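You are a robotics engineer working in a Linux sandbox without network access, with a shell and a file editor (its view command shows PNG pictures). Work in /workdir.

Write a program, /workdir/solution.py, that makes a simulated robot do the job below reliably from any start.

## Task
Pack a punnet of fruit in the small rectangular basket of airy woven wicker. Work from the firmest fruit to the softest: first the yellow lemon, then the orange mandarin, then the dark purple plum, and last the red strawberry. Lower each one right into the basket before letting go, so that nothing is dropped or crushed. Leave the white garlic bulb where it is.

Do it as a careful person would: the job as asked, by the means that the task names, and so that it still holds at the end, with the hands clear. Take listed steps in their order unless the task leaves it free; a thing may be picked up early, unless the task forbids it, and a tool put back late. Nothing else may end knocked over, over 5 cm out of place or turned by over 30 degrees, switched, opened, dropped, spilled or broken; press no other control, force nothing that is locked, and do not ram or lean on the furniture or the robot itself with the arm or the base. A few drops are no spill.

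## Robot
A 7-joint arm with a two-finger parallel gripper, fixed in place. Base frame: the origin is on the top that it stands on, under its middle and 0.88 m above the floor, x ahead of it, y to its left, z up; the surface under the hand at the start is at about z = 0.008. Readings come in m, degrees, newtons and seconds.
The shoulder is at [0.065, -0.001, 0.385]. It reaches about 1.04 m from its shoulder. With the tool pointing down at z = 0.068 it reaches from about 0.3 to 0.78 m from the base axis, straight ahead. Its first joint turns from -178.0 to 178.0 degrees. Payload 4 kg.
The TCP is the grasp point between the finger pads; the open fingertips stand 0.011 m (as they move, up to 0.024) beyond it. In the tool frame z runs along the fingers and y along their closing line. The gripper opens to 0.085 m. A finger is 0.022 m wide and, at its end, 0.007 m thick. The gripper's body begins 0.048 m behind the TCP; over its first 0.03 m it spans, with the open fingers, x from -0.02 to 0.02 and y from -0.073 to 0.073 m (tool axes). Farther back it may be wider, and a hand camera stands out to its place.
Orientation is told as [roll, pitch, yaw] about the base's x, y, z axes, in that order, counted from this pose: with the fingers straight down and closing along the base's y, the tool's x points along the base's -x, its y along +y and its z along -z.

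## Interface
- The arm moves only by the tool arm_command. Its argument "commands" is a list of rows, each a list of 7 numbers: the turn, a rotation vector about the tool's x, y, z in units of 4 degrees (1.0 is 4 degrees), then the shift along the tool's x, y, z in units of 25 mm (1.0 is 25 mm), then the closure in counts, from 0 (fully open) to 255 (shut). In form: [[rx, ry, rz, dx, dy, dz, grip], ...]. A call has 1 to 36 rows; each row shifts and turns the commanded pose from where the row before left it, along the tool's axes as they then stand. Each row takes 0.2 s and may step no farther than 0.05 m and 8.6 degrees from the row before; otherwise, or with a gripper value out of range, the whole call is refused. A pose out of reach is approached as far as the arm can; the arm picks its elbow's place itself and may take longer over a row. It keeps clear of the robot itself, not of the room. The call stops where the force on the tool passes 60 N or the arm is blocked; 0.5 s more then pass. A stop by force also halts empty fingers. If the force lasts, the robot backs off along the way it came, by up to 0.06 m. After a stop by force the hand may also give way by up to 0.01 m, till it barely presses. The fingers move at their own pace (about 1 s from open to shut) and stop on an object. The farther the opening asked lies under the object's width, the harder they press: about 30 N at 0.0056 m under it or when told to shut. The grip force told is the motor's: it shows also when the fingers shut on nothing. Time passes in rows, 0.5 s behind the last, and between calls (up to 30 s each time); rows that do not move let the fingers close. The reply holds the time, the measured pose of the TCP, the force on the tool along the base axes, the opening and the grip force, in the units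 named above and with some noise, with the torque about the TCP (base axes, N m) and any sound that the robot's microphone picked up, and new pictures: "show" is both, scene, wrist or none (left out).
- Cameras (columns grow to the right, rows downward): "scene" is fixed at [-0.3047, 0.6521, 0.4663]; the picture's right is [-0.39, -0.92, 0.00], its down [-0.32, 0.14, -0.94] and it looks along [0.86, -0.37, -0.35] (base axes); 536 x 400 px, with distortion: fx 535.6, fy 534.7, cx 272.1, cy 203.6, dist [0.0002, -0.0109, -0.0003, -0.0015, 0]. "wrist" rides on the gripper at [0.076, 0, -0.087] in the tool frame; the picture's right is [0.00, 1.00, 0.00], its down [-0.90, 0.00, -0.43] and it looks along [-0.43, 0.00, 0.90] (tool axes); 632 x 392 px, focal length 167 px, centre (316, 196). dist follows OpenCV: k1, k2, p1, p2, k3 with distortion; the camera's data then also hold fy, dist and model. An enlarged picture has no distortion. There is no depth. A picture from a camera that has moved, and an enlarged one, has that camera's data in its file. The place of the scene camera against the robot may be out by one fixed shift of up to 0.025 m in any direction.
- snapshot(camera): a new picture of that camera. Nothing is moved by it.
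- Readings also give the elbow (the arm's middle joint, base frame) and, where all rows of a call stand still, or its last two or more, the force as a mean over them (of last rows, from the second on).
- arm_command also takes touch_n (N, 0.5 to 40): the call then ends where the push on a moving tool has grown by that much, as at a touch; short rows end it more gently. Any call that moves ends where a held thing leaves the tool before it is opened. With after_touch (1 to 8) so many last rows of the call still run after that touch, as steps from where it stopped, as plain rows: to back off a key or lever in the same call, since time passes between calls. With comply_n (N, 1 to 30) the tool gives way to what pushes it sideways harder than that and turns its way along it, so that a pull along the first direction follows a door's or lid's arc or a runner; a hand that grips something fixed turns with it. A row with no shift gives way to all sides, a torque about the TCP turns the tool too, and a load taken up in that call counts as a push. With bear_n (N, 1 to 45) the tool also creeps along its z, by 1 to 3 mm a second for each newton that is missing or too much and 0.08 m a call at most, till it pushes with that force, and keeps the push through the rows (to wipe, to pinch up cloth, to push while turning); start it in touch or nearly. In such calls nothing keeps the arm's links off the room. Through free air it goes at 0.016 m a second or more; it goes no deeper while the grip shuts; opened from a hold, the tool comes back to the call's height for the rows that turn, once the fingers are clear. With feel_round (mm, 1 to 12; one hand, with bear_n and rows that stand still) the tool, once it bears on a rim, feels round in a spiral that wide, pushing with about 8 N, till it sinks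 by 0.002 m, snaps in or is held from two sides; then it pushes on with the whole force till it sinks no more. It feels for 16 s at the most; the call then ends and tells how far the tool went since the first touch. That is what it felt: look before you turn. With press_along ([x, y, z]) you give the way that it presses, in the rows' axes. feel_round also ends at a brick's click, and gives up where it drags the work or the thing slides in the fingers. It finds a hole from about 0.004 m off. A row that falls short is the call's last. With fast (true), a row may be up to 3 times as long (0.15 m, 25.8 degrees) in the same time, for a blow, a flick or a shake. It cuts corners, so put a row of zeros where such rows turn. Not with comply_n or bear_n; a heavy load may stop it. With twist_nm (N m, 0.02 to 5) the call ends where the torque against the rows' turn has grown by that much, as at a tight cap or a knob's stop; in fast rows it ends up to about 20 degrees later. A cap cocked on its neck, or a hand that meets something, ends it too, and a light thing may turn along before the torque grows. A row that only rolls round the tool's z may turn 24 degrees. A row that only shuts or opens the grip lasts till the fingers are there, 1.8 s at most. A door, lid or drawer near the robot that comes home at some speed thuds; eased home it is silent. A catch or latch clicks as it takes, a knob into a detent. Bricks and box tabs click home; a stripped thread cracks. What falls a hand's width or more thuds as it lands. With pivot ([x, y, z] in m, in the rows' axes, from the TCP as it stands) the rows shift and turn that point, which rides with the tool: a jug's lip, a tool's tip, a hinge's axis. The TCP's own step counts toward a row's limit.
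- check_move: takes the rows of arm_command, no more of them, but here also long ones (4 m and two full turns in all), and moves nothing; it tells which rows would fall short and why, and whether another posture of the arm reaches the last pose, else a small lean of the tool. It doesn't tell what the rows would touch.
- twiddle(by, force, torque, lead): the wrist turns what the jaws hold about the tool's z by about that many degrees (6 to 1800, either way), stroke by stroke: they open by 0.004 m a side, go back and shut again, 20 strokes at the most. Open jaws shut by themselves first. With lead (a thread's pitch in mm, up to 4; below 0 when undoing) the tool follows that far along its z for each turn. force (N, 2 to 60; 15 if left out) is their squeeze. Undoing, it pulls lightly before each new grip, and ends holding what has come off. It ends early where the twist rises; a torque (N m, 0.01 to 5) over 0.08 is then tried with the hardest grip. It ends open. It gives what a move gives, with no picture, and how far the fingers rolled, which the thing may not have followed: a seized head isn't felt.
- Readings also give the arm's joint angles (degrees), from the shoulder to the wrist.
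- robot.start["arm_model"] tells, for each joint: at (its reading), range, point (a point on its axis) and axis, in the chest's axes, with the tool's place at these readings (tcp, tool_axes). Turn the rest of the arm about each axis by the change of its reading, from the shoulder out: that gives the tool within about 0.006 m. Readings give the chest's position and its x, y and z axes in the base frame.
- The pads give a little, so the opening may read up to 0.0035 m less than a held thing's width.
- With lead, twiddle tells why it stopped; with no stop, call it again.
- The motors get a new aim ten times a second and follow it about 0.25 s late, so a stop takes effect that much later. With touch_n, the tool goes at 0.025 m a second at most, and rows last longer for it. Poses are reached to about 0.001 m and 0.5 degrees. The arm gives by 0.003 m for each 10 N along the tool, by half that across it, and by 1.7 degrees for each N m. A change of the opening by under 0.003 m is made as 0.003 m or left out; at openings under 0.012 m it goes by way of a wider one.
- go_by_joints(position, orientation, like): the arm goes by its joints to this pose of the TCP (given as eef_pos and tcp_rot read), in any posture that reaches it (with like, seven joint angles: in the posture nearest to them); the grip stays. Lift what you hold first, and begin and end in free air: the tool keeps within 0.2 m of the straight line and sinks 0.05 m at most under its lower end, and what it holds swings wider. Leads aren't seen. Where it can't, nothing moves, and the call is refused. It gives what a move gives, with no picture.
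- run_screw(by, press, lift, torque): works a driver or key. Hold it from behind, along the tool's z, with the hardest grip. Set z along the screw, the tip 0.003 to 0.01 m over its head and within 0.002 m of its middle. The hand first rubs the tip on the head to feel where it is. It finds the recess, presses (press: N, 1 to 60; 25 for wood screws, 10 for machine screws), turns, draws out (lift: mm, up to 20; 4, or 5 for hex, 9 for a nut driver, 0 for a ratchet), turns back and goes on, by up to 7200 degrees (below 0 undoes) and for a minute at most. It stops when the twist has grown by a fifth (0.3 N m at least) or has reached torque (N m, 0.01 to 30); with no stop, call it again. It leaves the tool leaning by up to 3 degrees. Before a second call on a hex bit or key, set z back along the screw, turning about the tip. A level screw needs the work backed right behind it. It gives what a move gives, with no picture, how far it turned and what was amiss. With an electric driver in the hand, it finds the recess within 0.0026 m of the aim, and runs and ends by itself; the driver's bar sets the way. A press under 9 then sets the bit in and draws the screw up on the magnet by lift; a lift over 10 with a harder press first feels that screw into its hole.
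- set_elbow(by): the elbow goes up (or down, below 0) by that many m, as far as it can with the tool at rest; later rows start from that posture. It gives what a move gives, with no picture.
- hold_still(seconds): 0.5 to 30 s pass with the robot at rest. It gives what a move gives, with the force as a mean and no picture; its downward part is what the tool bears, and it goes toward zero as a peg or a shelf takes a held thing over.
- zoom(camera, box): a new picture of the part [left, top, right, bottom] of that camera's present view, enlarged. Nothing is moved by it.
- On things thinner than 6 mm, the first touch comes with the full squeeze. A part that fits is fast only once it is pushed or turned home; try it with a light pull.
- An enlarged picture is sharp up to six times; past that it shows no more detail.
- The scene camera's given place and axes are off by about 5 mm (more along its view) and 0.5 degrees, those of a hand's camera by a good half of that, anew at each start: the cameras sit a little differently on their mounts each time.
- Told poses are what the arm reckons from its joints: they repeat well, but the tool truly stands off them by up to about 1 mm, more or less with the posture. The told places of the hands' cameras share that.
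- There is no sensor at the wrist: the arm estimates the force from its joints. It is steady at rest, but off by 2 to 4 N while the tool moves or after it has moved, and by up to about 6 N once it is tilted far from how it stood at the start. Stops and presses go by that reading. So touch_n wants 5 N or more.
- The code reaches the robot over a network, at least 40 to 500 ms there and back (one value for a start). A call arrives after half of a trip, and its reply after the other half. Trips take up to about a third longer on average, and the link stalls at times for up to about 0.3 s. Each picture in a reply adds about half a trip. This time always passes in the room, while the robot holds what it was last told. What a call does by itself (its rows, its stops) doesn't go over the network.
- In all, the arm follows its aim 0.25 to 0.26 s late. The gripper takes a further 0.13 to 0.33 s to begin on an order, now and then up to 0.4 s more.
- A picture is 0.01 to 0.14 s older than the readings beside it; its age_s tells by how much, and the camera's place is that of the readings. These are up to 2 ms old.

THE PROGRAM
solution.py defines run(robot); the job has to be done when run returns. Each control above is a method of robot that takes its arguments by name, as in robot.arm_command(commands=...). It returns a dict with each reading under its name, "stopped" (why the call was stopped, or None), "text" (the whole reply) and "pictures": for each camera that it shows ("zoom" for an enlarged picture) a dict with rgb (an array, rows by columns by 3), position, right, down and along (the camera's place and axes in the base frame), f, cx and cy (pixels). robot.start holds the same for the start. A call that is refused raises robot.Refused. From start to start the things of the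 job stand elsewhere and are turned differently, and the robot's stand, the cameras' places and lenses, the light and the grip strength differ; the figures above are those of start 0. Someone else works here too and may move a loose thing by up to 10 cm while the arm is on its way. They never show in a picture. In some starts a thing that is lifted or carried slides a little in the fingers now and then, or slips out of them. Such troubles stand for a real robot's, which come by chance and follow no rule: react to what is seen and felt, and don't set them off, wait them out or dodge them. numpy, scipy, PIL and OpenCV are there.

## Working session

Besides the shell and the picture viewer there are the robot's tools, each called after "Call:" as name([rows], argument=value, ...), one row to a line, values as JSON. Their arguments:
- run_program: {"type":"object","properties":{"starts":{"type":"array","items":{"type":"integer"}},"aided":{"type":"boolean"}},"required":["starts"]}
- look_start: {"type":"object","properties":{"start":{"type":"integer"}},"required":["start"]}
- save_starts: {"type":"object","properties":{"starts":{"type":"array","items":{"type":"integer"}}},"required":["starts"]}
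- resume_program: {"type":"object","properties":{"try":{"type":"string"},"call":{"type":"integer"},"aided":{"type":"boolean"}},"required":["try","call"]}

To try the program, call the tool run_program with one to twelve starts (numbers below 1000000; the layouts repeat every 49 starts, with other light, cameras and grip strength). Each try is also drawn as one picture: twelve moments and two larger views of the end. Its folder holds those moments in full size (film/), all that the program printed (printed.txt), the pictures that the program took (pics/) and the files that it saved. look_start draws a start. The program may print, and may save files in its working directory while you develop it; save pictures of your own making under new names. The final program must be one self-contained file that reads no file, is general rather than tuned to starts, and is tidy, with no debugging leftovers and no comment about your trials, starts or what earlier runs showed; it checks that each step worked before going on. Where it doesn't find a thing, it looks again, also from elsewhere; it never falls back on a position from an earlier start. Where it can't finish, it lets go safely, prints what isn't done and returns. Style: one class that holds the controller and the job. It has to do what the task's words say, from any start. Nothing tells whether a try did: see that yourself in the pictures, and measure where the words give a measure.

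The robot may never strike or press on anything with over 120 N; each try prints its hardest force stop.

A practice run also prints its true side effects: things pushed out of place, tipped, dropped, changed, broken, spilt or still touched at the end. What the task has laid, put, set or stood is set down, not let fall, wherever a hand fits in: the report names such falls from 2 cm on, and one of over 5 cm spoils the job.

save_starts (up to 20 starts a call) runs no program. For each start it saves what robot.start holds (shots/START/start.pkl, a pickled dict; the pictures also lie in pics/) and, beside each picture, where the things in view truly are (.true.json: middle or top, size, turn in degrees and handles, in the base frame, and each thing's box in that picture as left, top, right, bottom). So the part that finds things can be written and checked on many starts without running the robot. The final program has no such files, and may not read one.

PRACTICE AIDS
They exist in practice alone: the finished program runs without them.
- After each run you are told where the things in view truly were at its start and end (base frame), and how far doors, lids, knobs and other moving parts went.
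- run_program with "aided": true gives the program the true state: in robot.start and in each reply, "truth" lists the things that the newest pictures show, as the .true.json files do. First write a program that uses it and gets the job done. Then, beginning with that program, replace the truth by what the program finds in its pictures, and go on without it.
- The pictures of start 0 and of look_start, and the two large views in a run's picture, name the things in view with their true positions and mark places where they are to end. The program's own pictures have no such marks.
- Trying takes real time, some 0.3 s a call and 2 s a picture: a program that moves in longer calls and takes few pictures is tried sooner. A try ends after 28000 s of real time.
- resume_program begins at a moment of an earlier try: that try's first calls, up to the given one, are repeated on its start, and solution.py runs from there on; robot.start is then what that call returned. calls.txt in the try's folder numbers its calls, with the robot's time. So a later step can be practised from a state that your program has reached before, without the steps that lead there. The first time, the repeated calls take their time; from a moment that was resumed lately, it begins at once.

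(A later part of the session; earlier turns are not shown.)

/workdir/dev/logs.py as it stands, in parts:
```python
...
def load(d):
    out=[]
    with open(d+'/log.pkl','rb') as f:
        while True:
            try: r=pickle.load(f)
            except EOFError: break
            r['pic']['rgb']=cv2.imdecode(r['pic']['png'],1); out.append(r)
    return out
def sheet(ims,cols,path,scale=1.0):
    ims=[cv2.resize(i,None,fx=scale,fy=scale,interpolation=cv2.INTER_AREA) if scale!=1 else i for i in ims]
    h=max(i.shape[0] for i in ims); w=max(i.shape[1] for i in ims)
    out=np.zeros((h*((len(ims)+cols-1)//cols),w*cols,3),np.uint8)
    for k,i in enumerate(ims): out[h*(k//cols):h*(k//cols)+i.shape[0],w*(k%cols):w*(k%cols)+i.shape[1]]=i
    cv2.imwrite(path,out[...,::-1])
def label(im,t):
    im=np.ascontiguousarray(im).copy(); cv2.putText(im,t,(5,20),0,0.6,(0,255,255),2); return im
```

```bash
cd /workdir; cat dev/vision_truth.py dev/build.py dev/logs.py dev/trace.py
```

```text
    # ------------------------------------------------------------------ pictures

    def picture(self, points, tag):
        pose = self.pose; axes = self.axes(pose)
        seen = (points - pose[:3] - axes @ self.mount) @ (axes @ self.mount_axes)
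        px = self.lens["f"] * seen[:, :2] / np.maximum(seen[:, 2:], 0.02) + [self.lens["cx"], self.lens["cy"]]
        low, high = np.clip(px.min(0), 0, self.frame - 30), np.clip(px.max(0), 30, self.frame)
        rep = self.robot.zoom(camera="wrist", box=[int(v) for v in (*low, *high)])
        self.log(tag, rep)
        self.truth = {t["name"]: t for t in rep["truth"]}
        return rep["pictures"]["zoom"]

    def log(self, tag, rep):
        import pickle
        for k, p in rep["pictures"].items():
            p = dict(p); p["png"] = cv2.imencode(".png", p.pop("rgb"))[1]
            with open("log.pkl", "ab") as f:
                pickle.dump(dict(tag=tag, pic=p, truth=rep.get("truth"), pose=self.pose, held=self.held, in_hand=self.in_hand and tuple(self.in_hand), opening=self.opening,
                                 state={k: v for k, v in self.state.items() if k not in ("pictures", "text", "truth")}), f)

    @staticmethod
    def cube(centre, half):
        return centre + np.array([(x, y, z) for x in (-1, 1) for y in (-1, 1) for z in (-1, 1)]) * half

    def tbody(self, name):
        t = self.truth[name]
        return Body(np.array(t["centre"]), self.spin(np.radians(t["yaw"])))

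    def tbasket(self):
        t = self.truth["condiment basket"]; a = np.radians(t["yaw"])
        if self.basket is not None and np.cos(a - self.basket[2]) < 0: a += np.pi
        return np.array([*t["centre"][:2], a])

    def survey(self, name):
        if name is not None:
            self.travel(SURVEY)
        else:
            self.arrive(SURVEY)
        self.log("start", self.robot.start) if name is None else None
        self.log("cal", self.robot.zoom(camera="wrist", box=[216, 205, 416, 329]))
        self.log("wide", self.robot.snapshot(camera="wrist"))
        rep = self.robot.zoom(camera="wrist", box=[116, 0, 516, 248]); self.log("survey", rep)
        self.truth = {t["name"]: t for t in rep["truth"]}
        self.basket = self.tbasket(); self.mug = np.array([0.619, 0.395])
        for n in FRUIT:
            if n in self.truth: self.fruit[n] = self.tbody(n)

    def look_at_fruit(self, name, sightings):
        self.picture(self.cube(self.fruit[name].centre, FRUIT[name].radii.max() + (0.015 if sightings else 0.05)), f"fruit{len(sightings)}:{name}")
        sightings.append(1)
        if name not in self.truth:
            del self.fruit[name]; raise RuntimeError(f"the {name} is gone")
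        old, self.fruit[name] = self.fruit[name], self.tbody(name)
        moved = np.linalg.norm(old.centre - self.fruit[name].centre)
        if moved > 0.003: print("moved", name, len(sightings), old.centre, self.fruit[name].centre, self.state["time"])
        return moved

    def look_at_basket(self):
        box = self.cube(np.array([0, 0, 0.035]), [0.15, 0.075, 0.035]) @ self.spin(self.basket[2]).T + [*self.basket[:2], 0]
        self.picture(box, "basket")
        old, self.basket = self.basket, self.tbasket()
        for n in self.packed:
            if n in self.truth: self.fruit[n] = self.tbody(n)
        if np.abs(old - self.basket).max() > 0.002: print("basket moved", old, self.basket, self.state["time"])
        return np.linalg.norm(old[:2] - self.basket[:2])

    def hand_picture(self, tag):
        self.picture(self.cube(self.held_body().centre, FRUIT[self.held].radii.max() + 0.008), tag + ":" + self.held)

    def sees_in_hand(self):
        self.hand_picture("slack")
        return self.held in self.truth and np.linalg.norm(self.tbody(self.held).centre - self.held_body().centre) < 0.015

    def note_hold(self):
        self.hand_picture("hold0")
        print(self.held, round(self.opening, 4), self.state["grip_width"], self.state["grasp_force"], end="; ")

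    def check_hold(self):
        self.hand_picture("hold")
        new = self.axes(self.pose).T @ (self.tbody(self.held).centre - self.pose[:3])
        slid = np.linalg.norm(new - self.in_hand.centre)
        if slid > 0.002: print("   slid", ((new - self.in_hand.centre) * 1000).round(1), self.state["grasp_force"], self.truth[self.held]["tilt"])
        self.in_hand = Body(new, self.in_hand.axes)
        return slid
import sys
core=open('/workdir/dev/core.py').read()
s=core.replace('#VISION#\n',open(sys.argv[1]).read())
for extra in sys.argv[2:]: s+='\n\n'+open(extra).read()
open('/workdir/solution.py','w').write(s)
import pickle, cv2, numpy as np
def load(d):
    out=[]
    with open(d+'/log.pkl','rb') as f:
        while True:
            try: r=pickle.load(f)
            except EOFError: break
            r['pic']['rgb']=cv2.imdecode(r['pic']['png'],1); out.append(r)
    return out
def sheet(ims,cols,path,scale=1.0):
    ims=[cv2.resize(i,None,fx=scale,fy=scale,interpolation=cv2.INTER_AREA) if scale!=1 else i for i in ims]
    h=max(i.shape[0] for i in ims); w=max(i.shape[1] for i in ims)
    out=np.zeros((h*((len(ims)+cols-1)//cols),w*cols,3),np.uint8)
    for k,i in enumerate(ims): out[h*(k//cols):h*(k//cols)+i.shape[0],w*(k%cols):w*(k%cols)+i.shape[1]]=i
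    cv2.imwrite(path,out[...,::-1])
def label(im,t):
    im=np.ascontiguousarray(im).copy(); cv2.putText(im,t,(5,20),0,0.6,(0,255,255),2); return im
class _Traced:
    def __init__(self, robot):
        self._robot, self.start, self.Refused, self._n = robot, robot.start, robot.Refused, 0
    def __getattr__(self, name):
        def call(**o):
            self._n += 1
            s = getattr(self._robot, name)(**o)
            rows = o.get("commands")
            arg = {k: v for k, v in o.items() if k != "commands"}
            with open("trace.txt", "a") as f:
                if "eef_pos" in s:
                    extra = [l for l in s["text"].split("\n") if not l.startswith(("time", "eef", "tcp", "force", "wrist_t", "grip_w", "grasp_f", "joint", "elbow", "chest"))]
                    print(self._n, s["time"], name[:4], (len(rows), rows[-1][6]) if rows else "", arg, s["eef_pos"], s["tcp_rot"], "j7", s["joint angles"][6], "F", s["force"], "w", s["grip_width"], s["grasp_force"], extra, file=f)
                else:
                    print(self._n, name, arg, file=f)
            return s
        return call
_run = run
def run(robot):
    _run(_Traced(robot))
```

```bash
cd /workdir; sed -n 268,345p dev/core.py; ls shots | head -60
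```

```text
                continue
            break
        stopped = self.follow(path)
        if stopped:
            raise RuntimeError(f"the arm was stopped: {stopped}")
        self.arrive(goal)

    def travel_height(self):
        """The TCP level at which the fingers and their load pass over the basket and the fruit."""
        hang = 0.025
        if self.held:
            hang = max(hang, self.in_hand.centre[2] + FRUIT[self.held].radii[1] + 0.004)
        return BASKET_RIM + 0.018 + hang

    def take_posture(self):
        """Leave the hood behind, then go to the survey pose with the elbow swung out to the left."""
        away = self.pose
        away[5] += (np.arctan2(STAGE[1], STAGE[0]) - np.arctan2(away[1], away[0])
                    - 0.5 * np.radians(self.state["joint angles"][6]))
        away[:3] = STAGE
        self.arrive(away)
        like = SURVEY_JOINTS.copy()
        if self.state["joint angles"][1] < 0:
            like[:3] = like[0] - 180, -like[1], like[2] - 180
        angles = Rotation.from_matrix(self.axes(SURVEY) @ DOWN).as_euler("xyz", degrees=True)
        self.state = self.robot.go_by_joints(
            position=SURVEY[:3].tolist(), orientation=angles.tolist(), like=like.tolist())
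        if self.state["stopped"] or self.swing() < SWING / 2:
            raise RuntimeError("the elbow did not swing out")

    # ------------------------------------------------------------------ the gripper

    @staticmethod
    def tip_reach(opening):
        """How far the fingertips stand beyond the TCP."""
        return np.sqrt(0.0572 ** 2 - (opening / 2 - 0.005) ** 2) - 0.032

    def set_opening(self, opening):
        """Drive the fingers to an opening and wait till they are there or rest on something."""
        self.opening = float(np.clip(opening, 0.0, MAX_OPENING))
        self.state = self.robot.arm_command(commands=[[0, 0, 0, 0, 0, 0, self.counts()]])
        for _ in range(4):
            width = self.state["grip_width"]
            if abs(width - self.opening) < 0.001 and self.state["grasp_force"] < 1.0:
                return
            self.rest()
            if abs(self.state["grip_width"] - width) < 0.0003:
                return

    def grips(self):
        return self.state["grasp_force"] > 1.5

    def squeeze(self, name, width):
        """Close on a fruit in one go, since each further closing would add to the dent."""
        self.set_opening(width - FRUIT[name].under)
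        self.rest()
        return self.grips()

    def regain_hold(self):
        """The grip has gone slack: take the fruit again if it is still between the fingers."""
        name = self.held
        print("SLACK", name, self.state["text"])
        if self.sees_in_hand() and self.squeeze(name, self.state["grip_width"] + 0.002):
            return
        self.held = None
        self.fruit.pop(name, None)
        raise RuntimeError(f"the {name} slipped out of the fingers")

    # ------------------------------------------------------------------ clearances

    def hand_points(self, opening):
        """Points on the hand's skin, in the tool frame."""
        half, tip = opening / 2, self.tip_reach(opening)
        # Along a finger's back: out from the pad, up from the tip, half its width.
        edge = np.array([(0, 0, 11), (7, 0, 11), (12.5, 5, 9), (14.5, 35, 9), (15.6, 39, 11),
                         (21, 42, 13.5), (28, 45, 13.5), (32, 51, 13.5), (32, 57, 13.5),
                         (max(36, 66.5 - 1000 * half), 98, 13.5)]) / 1000
        run = np.r_[0, np.cumsum(np.linalg.norm(np.diff(edge[:, :2], axis=0), axis=1))]
0
1
10
11
12
13
14
15
16
17
18
19
2
3
4
5
6
7
8
9
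```

View /workdir/pics/m.png

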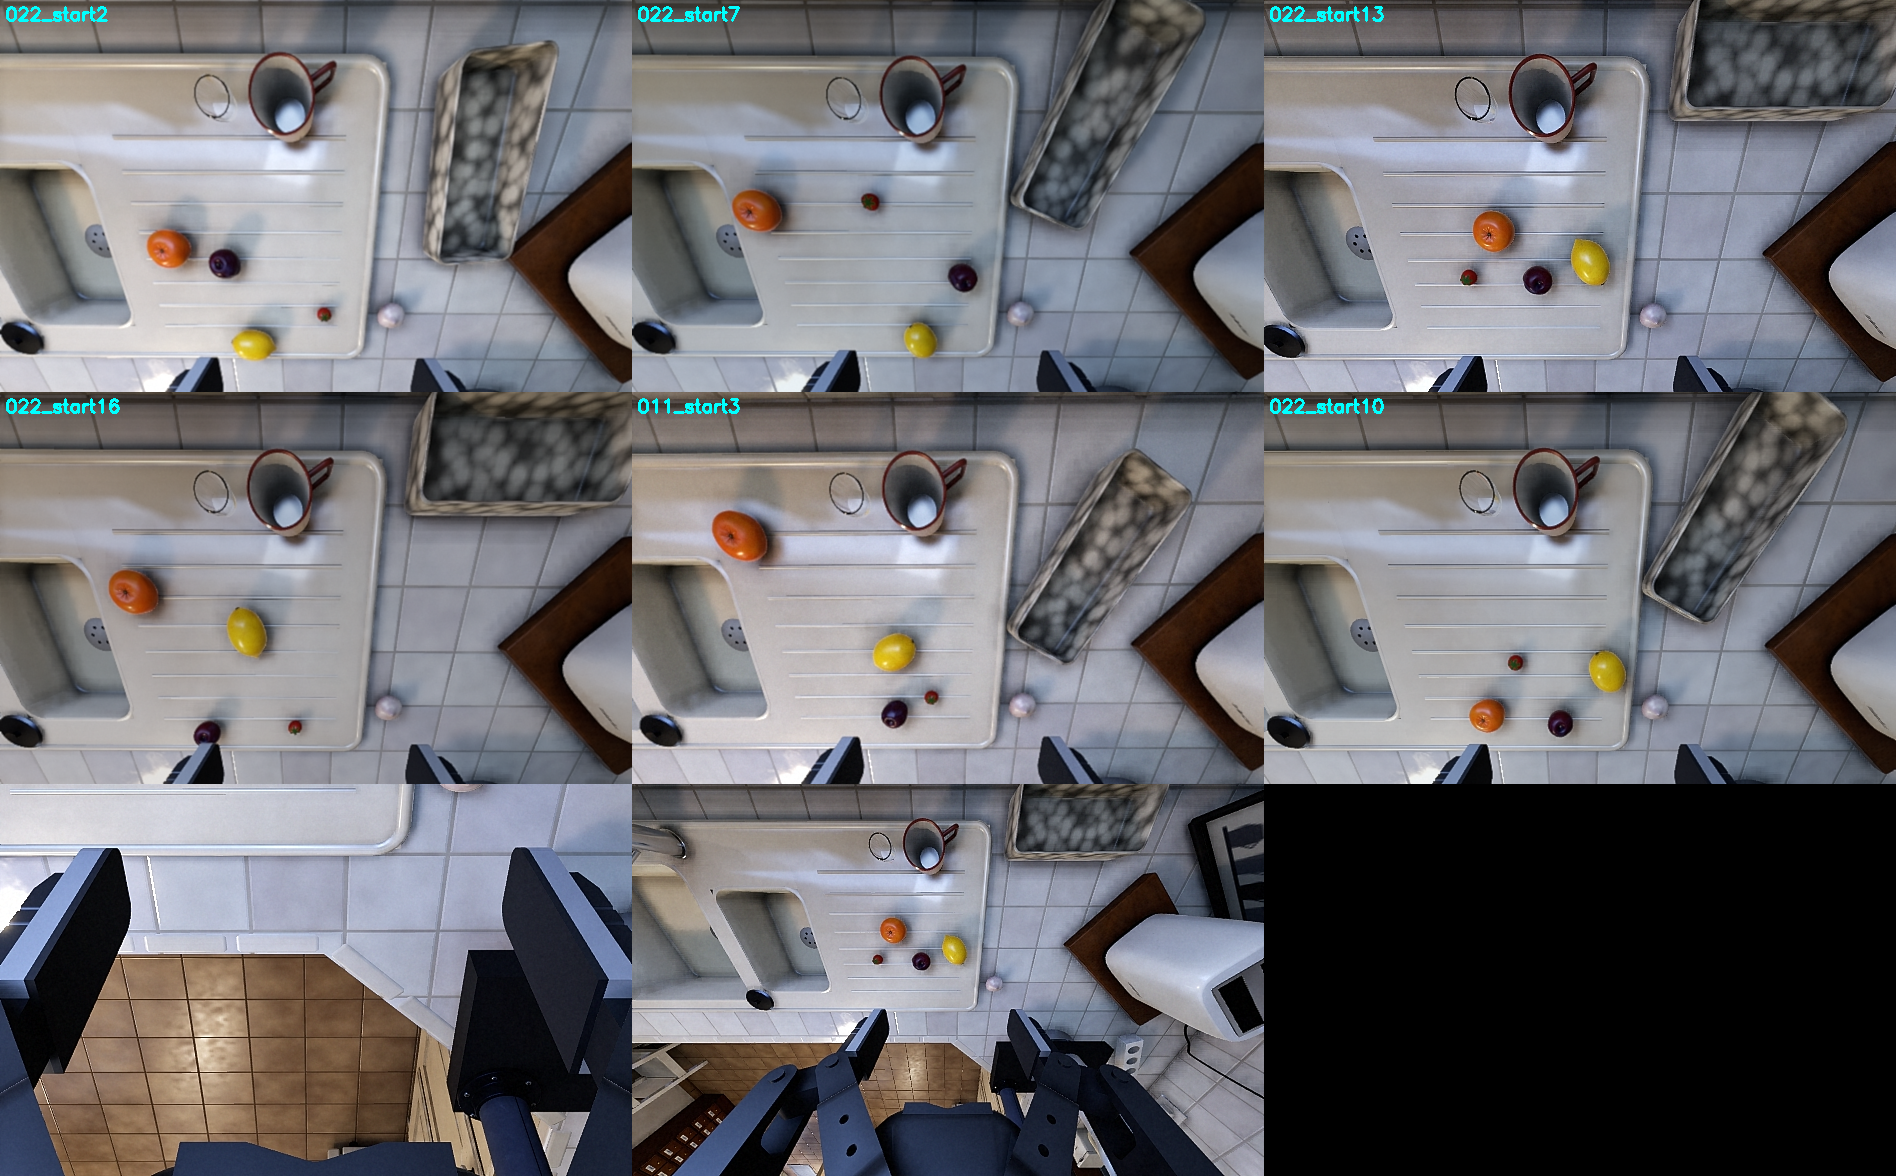

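View /workdir/pics/m2.png

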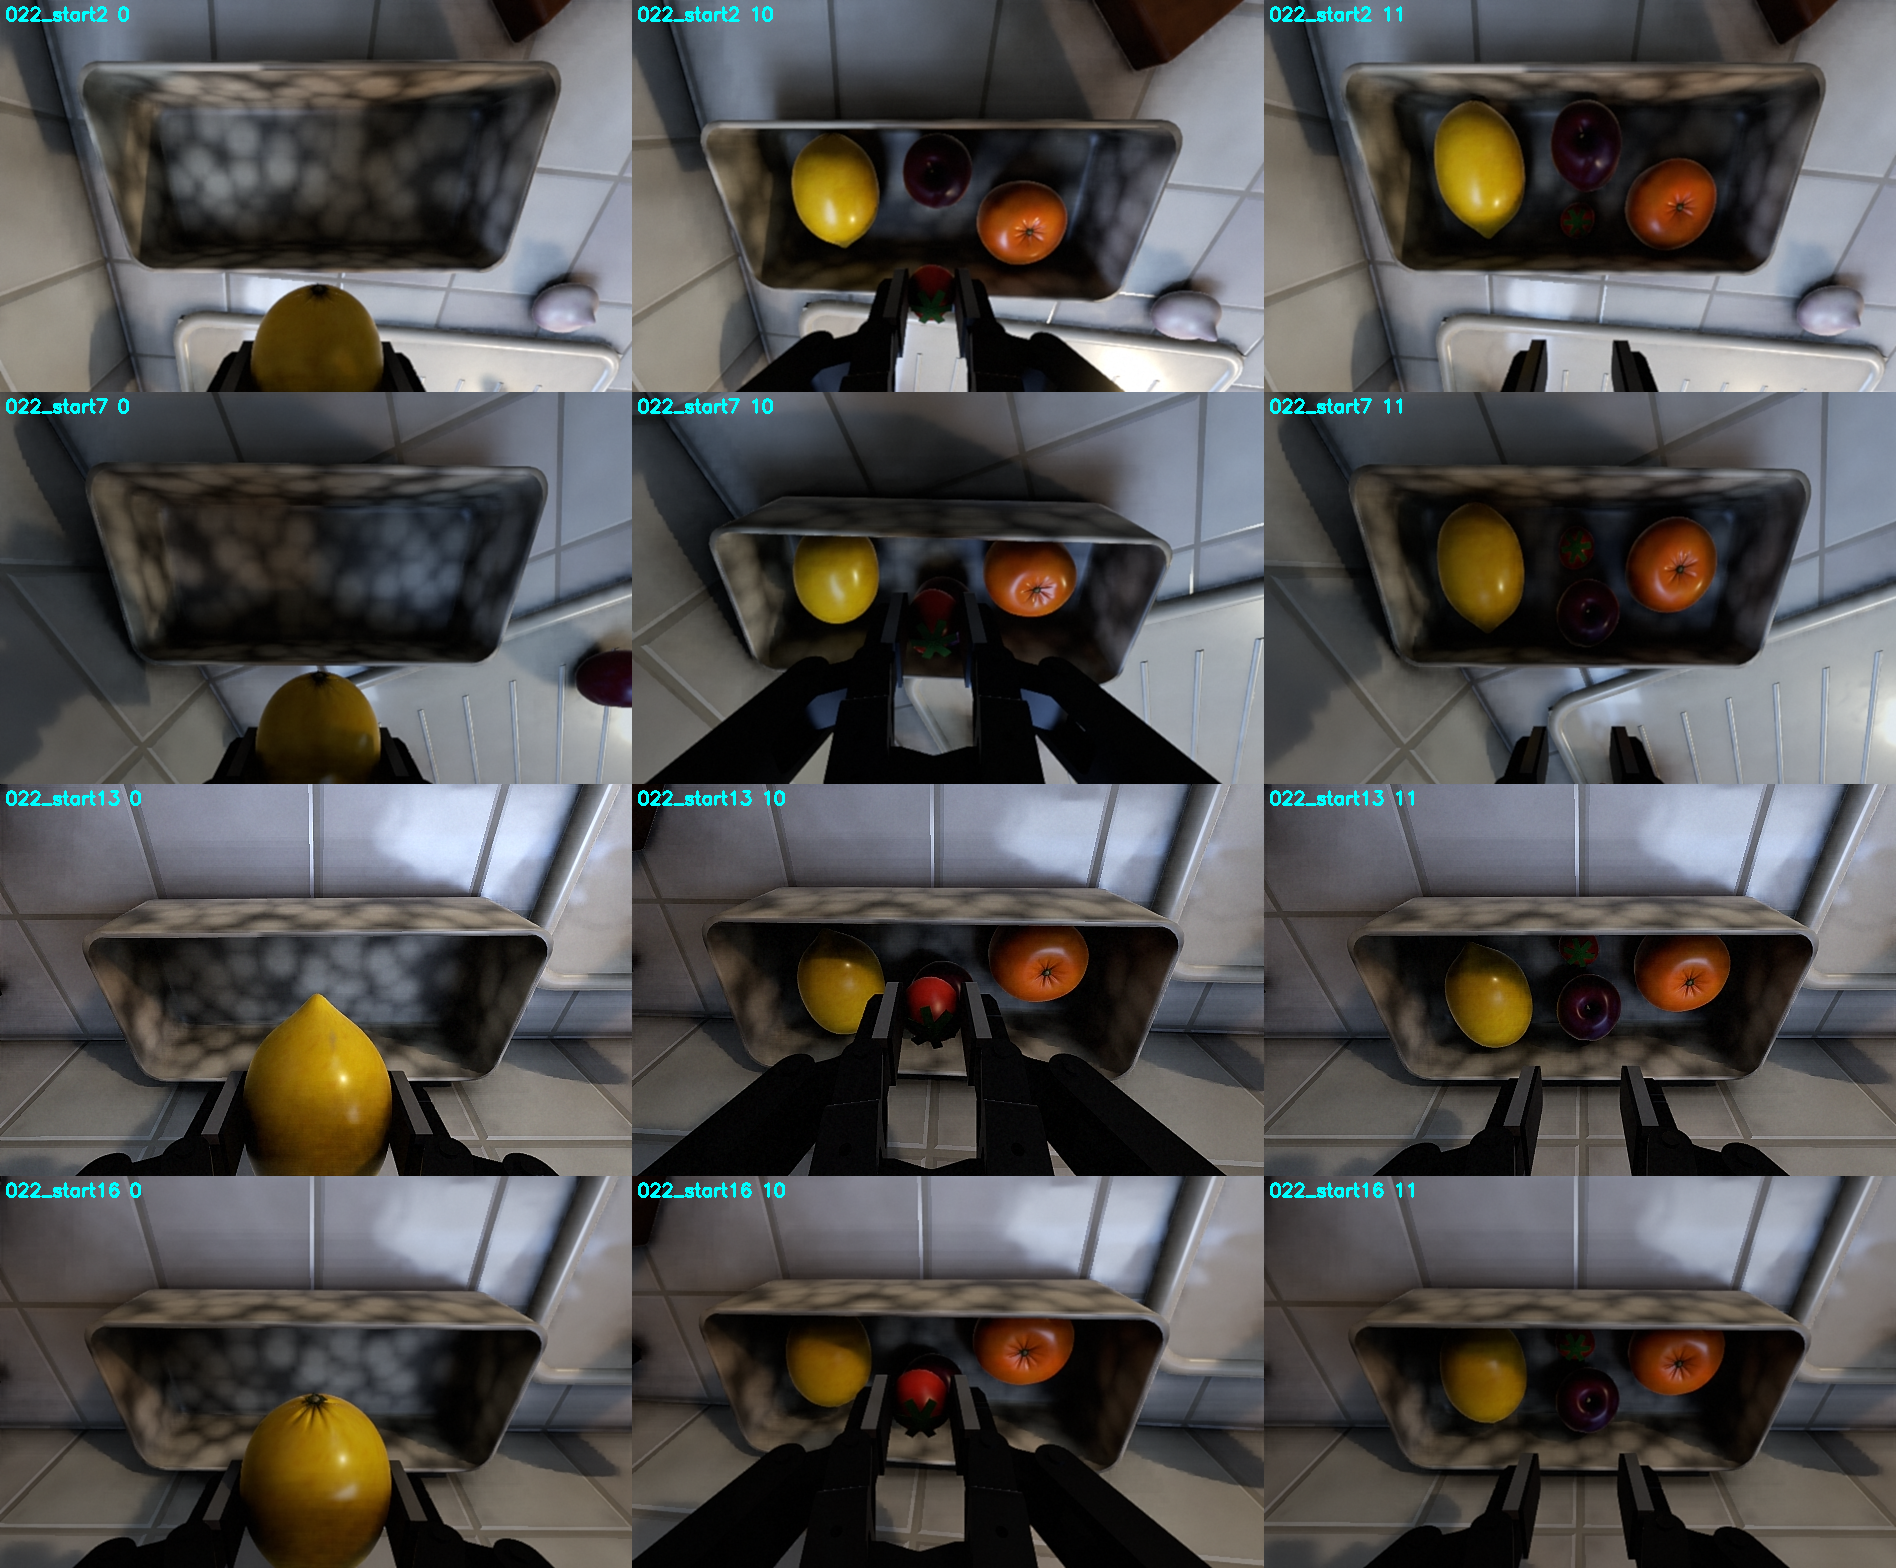

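```bash
cd /workdir; sed -n 345,375p dev/core.py; cat > dev/x3.py <<'E'
import sys; sys.path.insert(0,'dev')
from logs import *
ims=[]
for d,in [('runs/022_start7',),('runs/022_start16',)]:
    L=load(d)
    for n in ('lemon','mandarin','plum','strawberry'):
        for t in ('fruit0','fruit1','fruit2','hold0','hold'):
            r=[r for r in L if r['tag']==t+':'+n][-1]
            ims.append(label(r['pic']['rgb'],r['tag']+' f%d'%r['pic']['f']))
sheet(ims,5,'pics/m.png',0.6)
L=load('runs/022_start7')
for r in L[:6]:
    print(r['tag'],[(t['name'],t['centre'],t['size']) for t in r['truth']] if r['tag']=='wide' else '')
E
python3 dev/x3.py
```

```text
        run = np.r_[0, np.cumsum(np.linalg.norm(np.diff(edge[:, :2], axis=0), axis=1))]
        marks = np.union1d(run, np.arange(0.0, run[-1], 0.007))
        finger = [[np.interp(mark, run, column) for column in edge.T] for mark in marks]
        finger += [(0.007, up, 0.011) for up in (0.01, 0.02, 0.03)]
        finger += [(0.008, up, 0.018) for up in (0.043, 0.055, 0.07)]
        points = [(x * wide, y * (half + out), tip - up)
                  for out, up, wide in finger for x in (-1, 1) for y in (-1, 1)]
        for x_range, wide, z_range in (((-0.055, -0.03), 0.02, (-0.075, -0.12)),
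                                       ((0.06, 0.097), 0.018, (-0.075, -0.11)),
                                       ((0.03, 0.077), 0.047, (-0.14, -0.165))):
            points += [(x, y, z) for x in x_range for y in (-wide, wide) for z in z_range]
        points += [(0.046 * np.cos(a), 0.046 * np.sin(a), z)
                   for a in np.arange(8) * np.pi / 4 for z in (-0.1, -0.2, -0.31)]
        return np.array(points)

    @staticmethod
    def skin(name, body, count=100):
        """Points spread evenly over a fruit."""
        index = np.arange(count) + 0.5
        z, angle = 1 - 2 * index / count, 2.39996 * index
        ball = np.column_stack([np.sqrt(1 - z * z) * np.cos(angle),
                                np.sqrt(1 - z * z) * np.sin(angle), z])
        return body.centre + (ball * FRUIT[name].radii) @ body.axes.T

    def hand_and_load(self):
        points = self.hand_points(self.opening)
        return np.vstack([points, self.skin(self.held, self.in_hand)]) if self.held else points

    def placed_points(self, poses, points, sweep=(0.0,)):
        """Tool-frame points at each pose, and on the way in along the fingers."""
        swept = np.vstack([points - back * UP for back in sweep])
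start 
start 
cal 
wide [('lemon', [0.249, 0.421, 0.036], [0.085, 0.058, 0.056]), ('condiment basket', [0.596, 0.178, 0.035], [0.25, 0.11, 0.07]), ('mandarin', [0.486, 0.668, 0.031], [0.062, 0.062, 0.046]), ('plum', [0.379, 0.345, 0.035], [0.051, 0.048, 0.053]), ('strawberry', [0.499, 0.493, 0.021], [0.029, 0.026, 0.027]), ('red mug', [0.619, 0.395, 0.058], [0.106, 0.072, 0.1]), ('small glass', [0.62, 0.5, 0.036], [0.044, 0.044, 0.055]), ('garlic', [0.3, 0.23, 0.023], [0.05, 0.048, 0.045])]
survey 
fruit0:lemon 
```

View /workdir/pics/m.png

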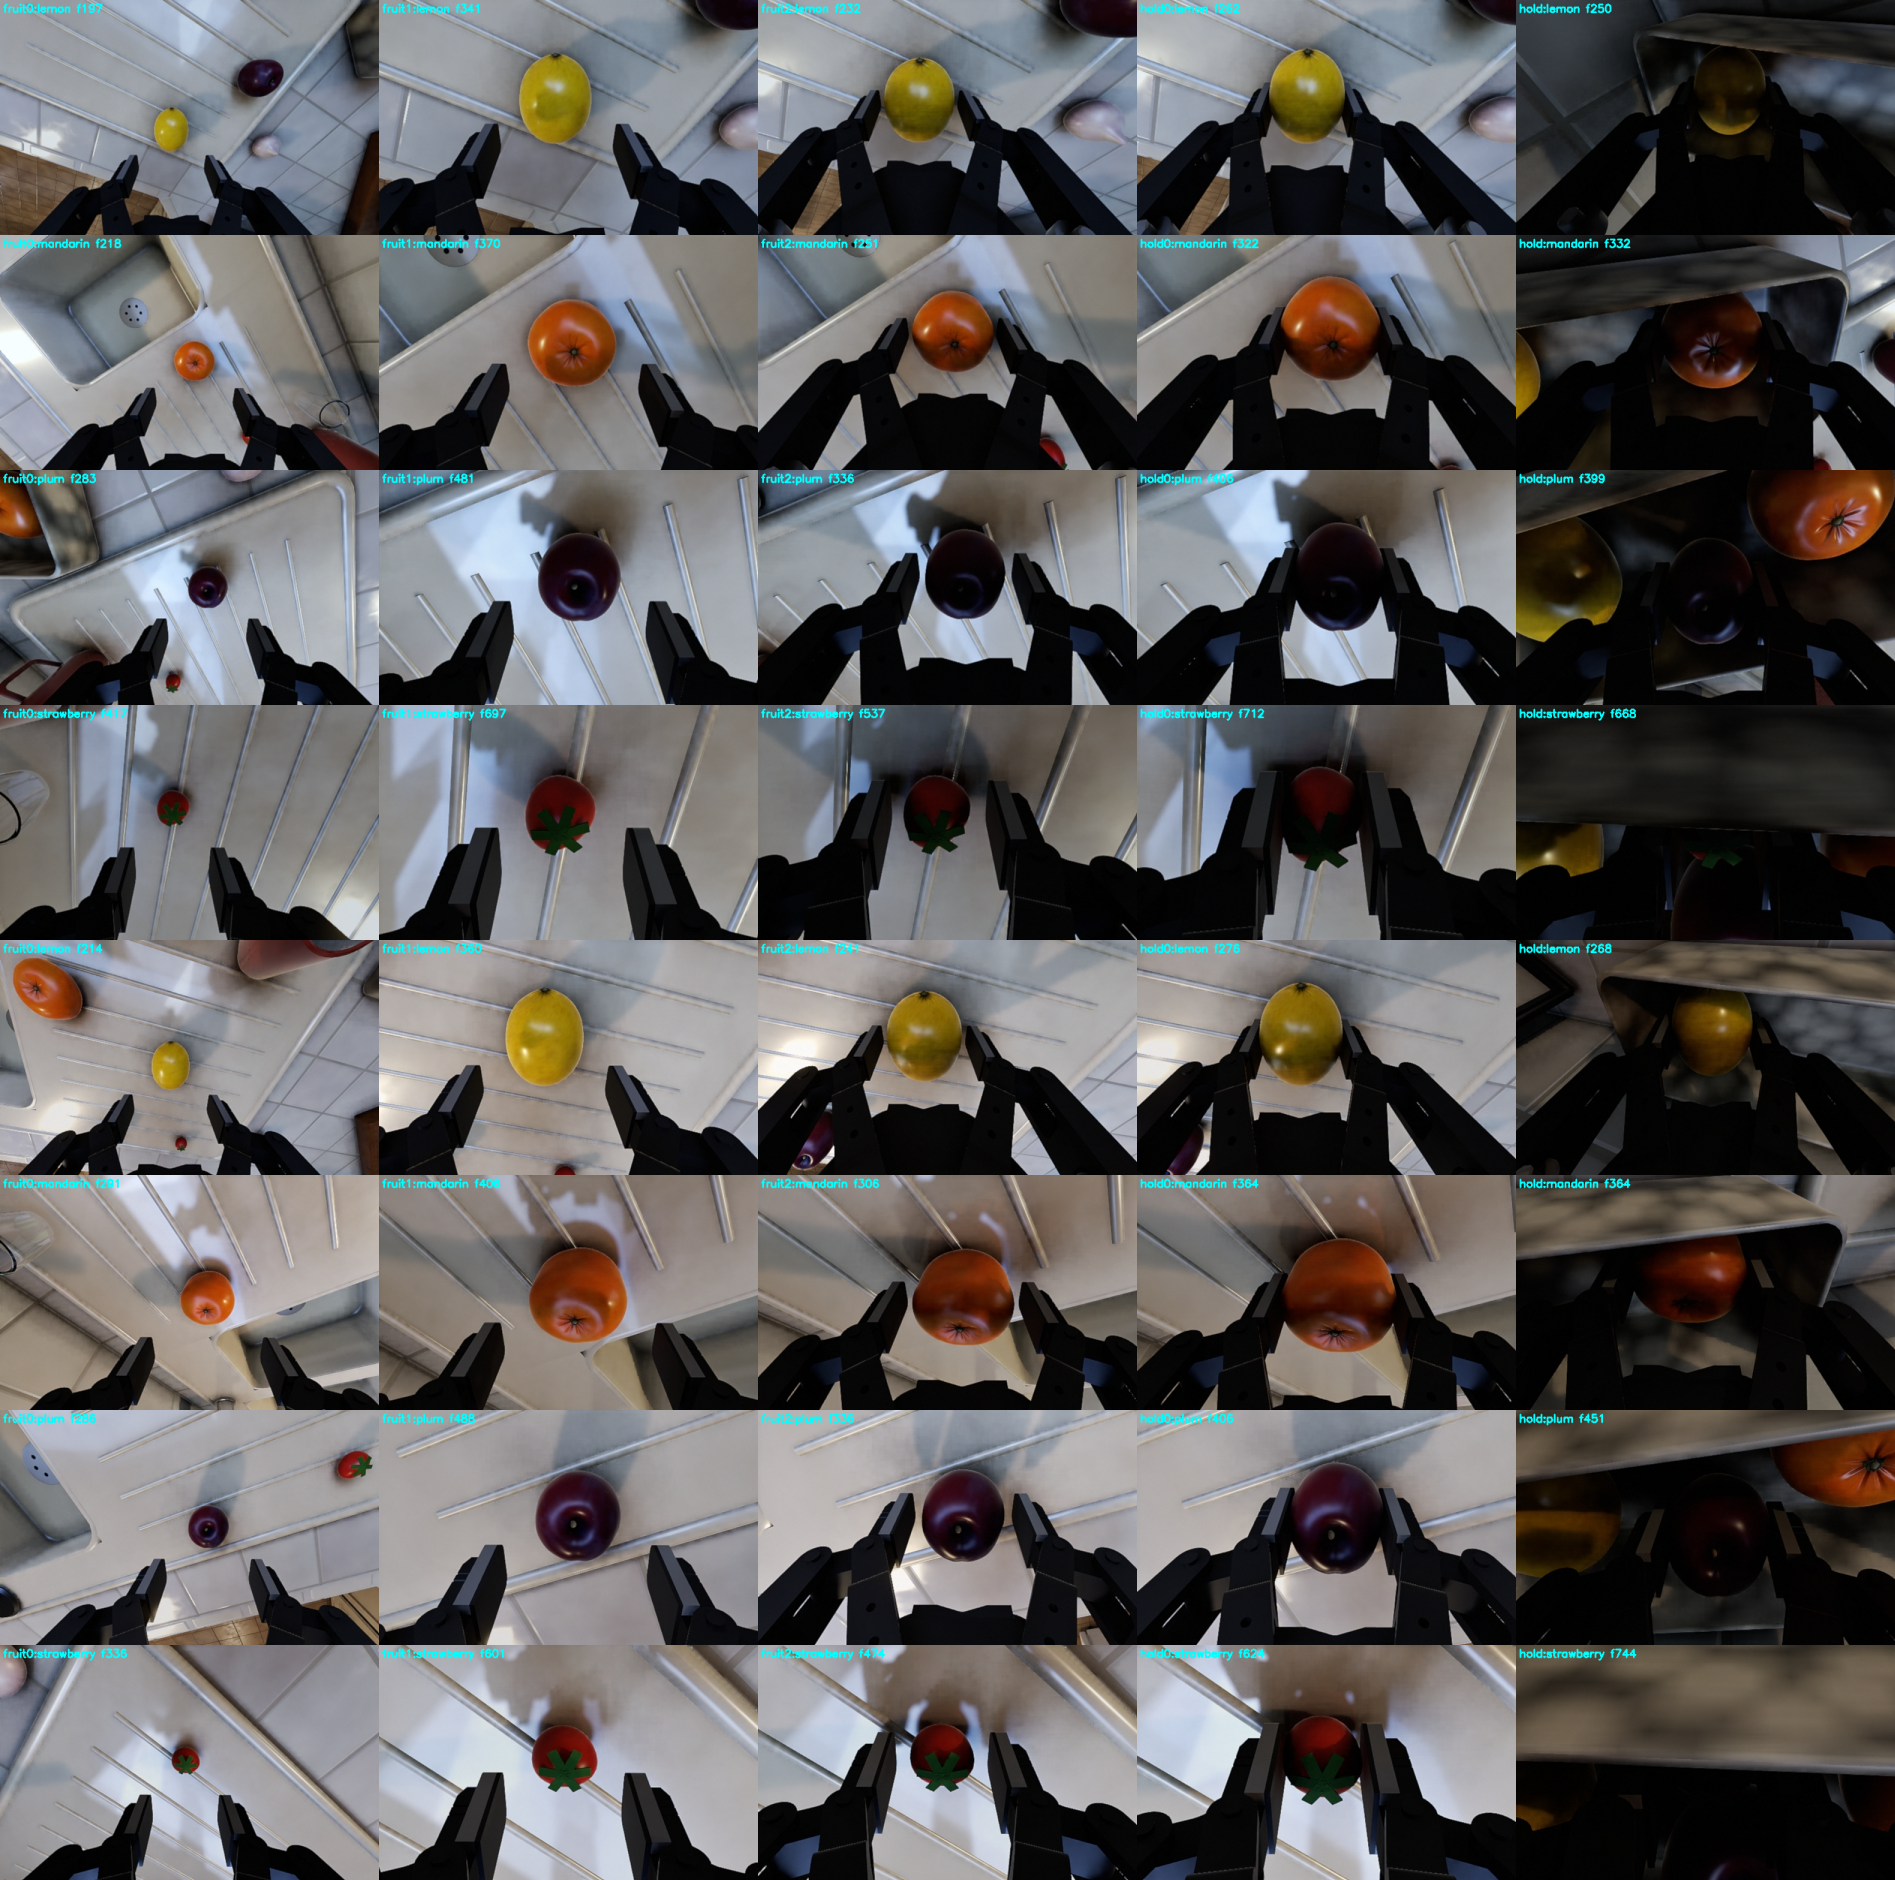

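```bash
cd /workdir; cat > dev/x4.py <<'E'
import sys,glob; sys.path.insert(0,'dev')
from logs import *
R={'lemon':.028,'mandarin':.023,'plum':.024,'strawberry':.013,'red mug':.03}
def proj(p,X):
    A=np.column_stack([p['right'],p['down'],p['along']]); s=(np.array(X)-p['position'])@A
    return p['f']*s[:2]/s[2]+[p['cx'],p['cy']], p['f']/s[2]
import collections
S=collections.defaultdict(list)
dirs=sorted(glob.glob('runs/022_*')+glob.glob('runs/011_*')+['runs/009_start0'])
for d in dirs:
    L=load(d)
    sv=[r for r in L if r['tag']=='survey'][0]['pic']['rgb'].reshape(-1,3).astype(float)
    white=np.median(sv,0); print(d,white, end=' | ')
    g=white.mean()/white
    bs=[r for r in L if r['tag']=='basket']
    for r in L:
        tag=r['tag'].split(':')[0]
        if tag=='basket' and r is not bs[-1]: continue
        if tag not in('survey','fruit0','fruit2','basket'): continue
        for t in r['truth']:
            if t['name'] in R and t['name']!='red mug' and (tag in('survey','basket') or t['name'] in r['tag']):
                c,k=proj(r['pic'],t['centre']); im=cv2.GaussianBlur(r['pic']['rgb'].astype(np.float32),(0,0),1)*g
                yy,xx=np.mgrid[:im.shape[0],:im.shape[1]]
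                m=np.hypot(xx-c[0],yy-c[1])<0.7*k*R[t['name']]
                S[tag,t['name']].append(im[m][::3])
print()
for k in sorted(S,key=lambda k:k[::-1]):
    a=np.vstack(S[k]).astype(np.float32); h=cv2.cvtColor(a[None]/255,cv2.COLOR_RGB2HSV)[0]
    h[:,0]=(h[:,0]+160)%360-160
    q=[3,15,50,85,97]
    print(k,'H',np.percentile(h[:,0],q).round(),'S',np.percentile(h[:,1],q).round(2),'V',(255*np.percentile(h[:,2],q)).round())
E
python3 dev/x4.py
```

```text
runs/009_start0 [133. 127. 129.] | runs/011_start1 [138. 136. 136.] | runs/011_start12 [133. 131. 131.] | runs/011_start18 [145. 148. 149.] | runs/011_start3 [138. 135. 140.] | runs/011_start5 [130. 130. 136.] | runs/011_start8 [132. 132. 140.] | runs/022_start10 [127. 129. 132.] | runs/022_start11 [125. 122. 125.] | runs/022_start13 [133. 134. 141.] | runs/022_start14 [132. 133. 141.] | runs/022_start15 [140. 133. 135.] | runs/022_start16 [132. 129. 130.] | runs/022_start17 [127. 127. 131.] | runs/022_start2 [152. 151. 152.] | runs/022_start4 [126. 127. 128.] | runs/022_start6 [138. 140. 146.] | runs/022_start7 [117. 122. 129.] | runs/022_start9 [131. 131. 139.] | 
('basket', 'lemon') H [39. 41. 44. 47. 49.] S [0.53 0.82 0.94 0.97 0.98] V [ 88. 118. 154. 185. 203.]
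('fruit0', 'lemon') H [46. 47. 49. 51. 52.] S [0.34 0.62 0.9  0.95 0.97] V [139. 163. 190. 213. 229.]
('fruit2', 'lemon') H [40. 43. 47. 49. 51.] S [0.24 0.64 0.94 0.97 0.98] V [ 58.  94. 130. 180. 226.]
('survey', 'lemon') H [48. 49. 50. 52. 52.] S [0.4  0.6  0.86 0.94 0.96] V [146. 170. 193. 215. 225.]
('basket', 'mandarin') H [11. 16. 20. 22. 24.] S [0.49 0.74 0.92 0.96 0.98] V [ 54.  90. 128. 159. 180.]
('fruit0', 'mandarin') H [ 4. 13. 20. 23. 26.] S [0.37 0.58 0.83 0.95 0.97] V [ 93. 150. 177. 193. 208.]
('fruit2', 'mandarin') H [-12.  12.  19.  22.  27.] S [0.29 0.56 0.93 0.98 0.99] V [ 58.  83. 123. 172. 203.]
('survey', 'mandarin') H [11. 16. 21. 24. 26.] S [0.49 0.62 0.79 0.9  0.95] V [125. 153. 179. 199. 211.]
('basket', 'plum') H [-95. -70. -25.  -8.   9.] S [0.32 0.45 0.69 0.85 0.9 ] V [ 3.  9. 22. 42. 68.]
('fruit0', 'plum') H [-112.  -93.  -42.  -18.   -3.] S [0.33 0.43 0.65 0.83 0.89] V [  8.  22.  40.  67. 105.]
('fruit2', 'plum') H [-116.  -85.  -28.  -10.    4.] S [0.34 0.5  0.71 0.83 0.89] V [ 3.  9. 23. 45. 87.]
('survey', 'plum') H [-108.  -89.  -52.  -27.  -17.] S [0.33 0.42 0.61 0.79 0.86] V [20. 26. 40. 60. 83.]
('basket', 'strawberry') H [  2.   8.  70. 111. 118.] S [0.63 0.73 0.81 0.91 0.96] V [ 8. 15. 24. 35. 52.]
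('fruit0', 'strawberry') H [  1.   3.  40. 114. 120.] S [0.55 0.61 0.73 0.92 0.95] V [ 38.  53.  68. 103. 129.]
('fruit2', 'strawberry') H [ -2.   1.   4. 118. 126.] S [0.6  0.72 0.88 0.94 0.96] V [ 12.  21.  45.  84. 106.]
('survey', 'strawberry') H [-2.  3. 18. 58. 92.] S [0.36 0.54 0.73 0.89 0.94] V [ 45.  57.  77. 100. 121.]
```

```bash
cd /workdir; cat > dev/x5.py <<'E'
import sys,glob; sys.path.insert(0,'dev')
from logs import *
ims=[]
for d in ['runs/022_start7','runs/022_start2','runs/022_start11','runs/011_start18']:
    L=load(d)
    r=[r for r in L if r['tag']=='cal'][0]; im=r['pic']['rgb']; print(r['pic']['f'],r['pic']['cx'],r['pic']['cy'],r['state']['grip_width'])
    im=(255*(im/255.)**0.5).astype(np.uint8)
    ims.append(label(im,d))
sheet(ims,2,'pics/m.png',1.5)
E
python3 dev/x5.py
```

```text
528.1 316.0 -28.4 0.0851
528.1 316.0 -28.4 0.0853
528.1 316.0 -28.4 0.0853
528.1 316.0 -28.4 0.0853
```

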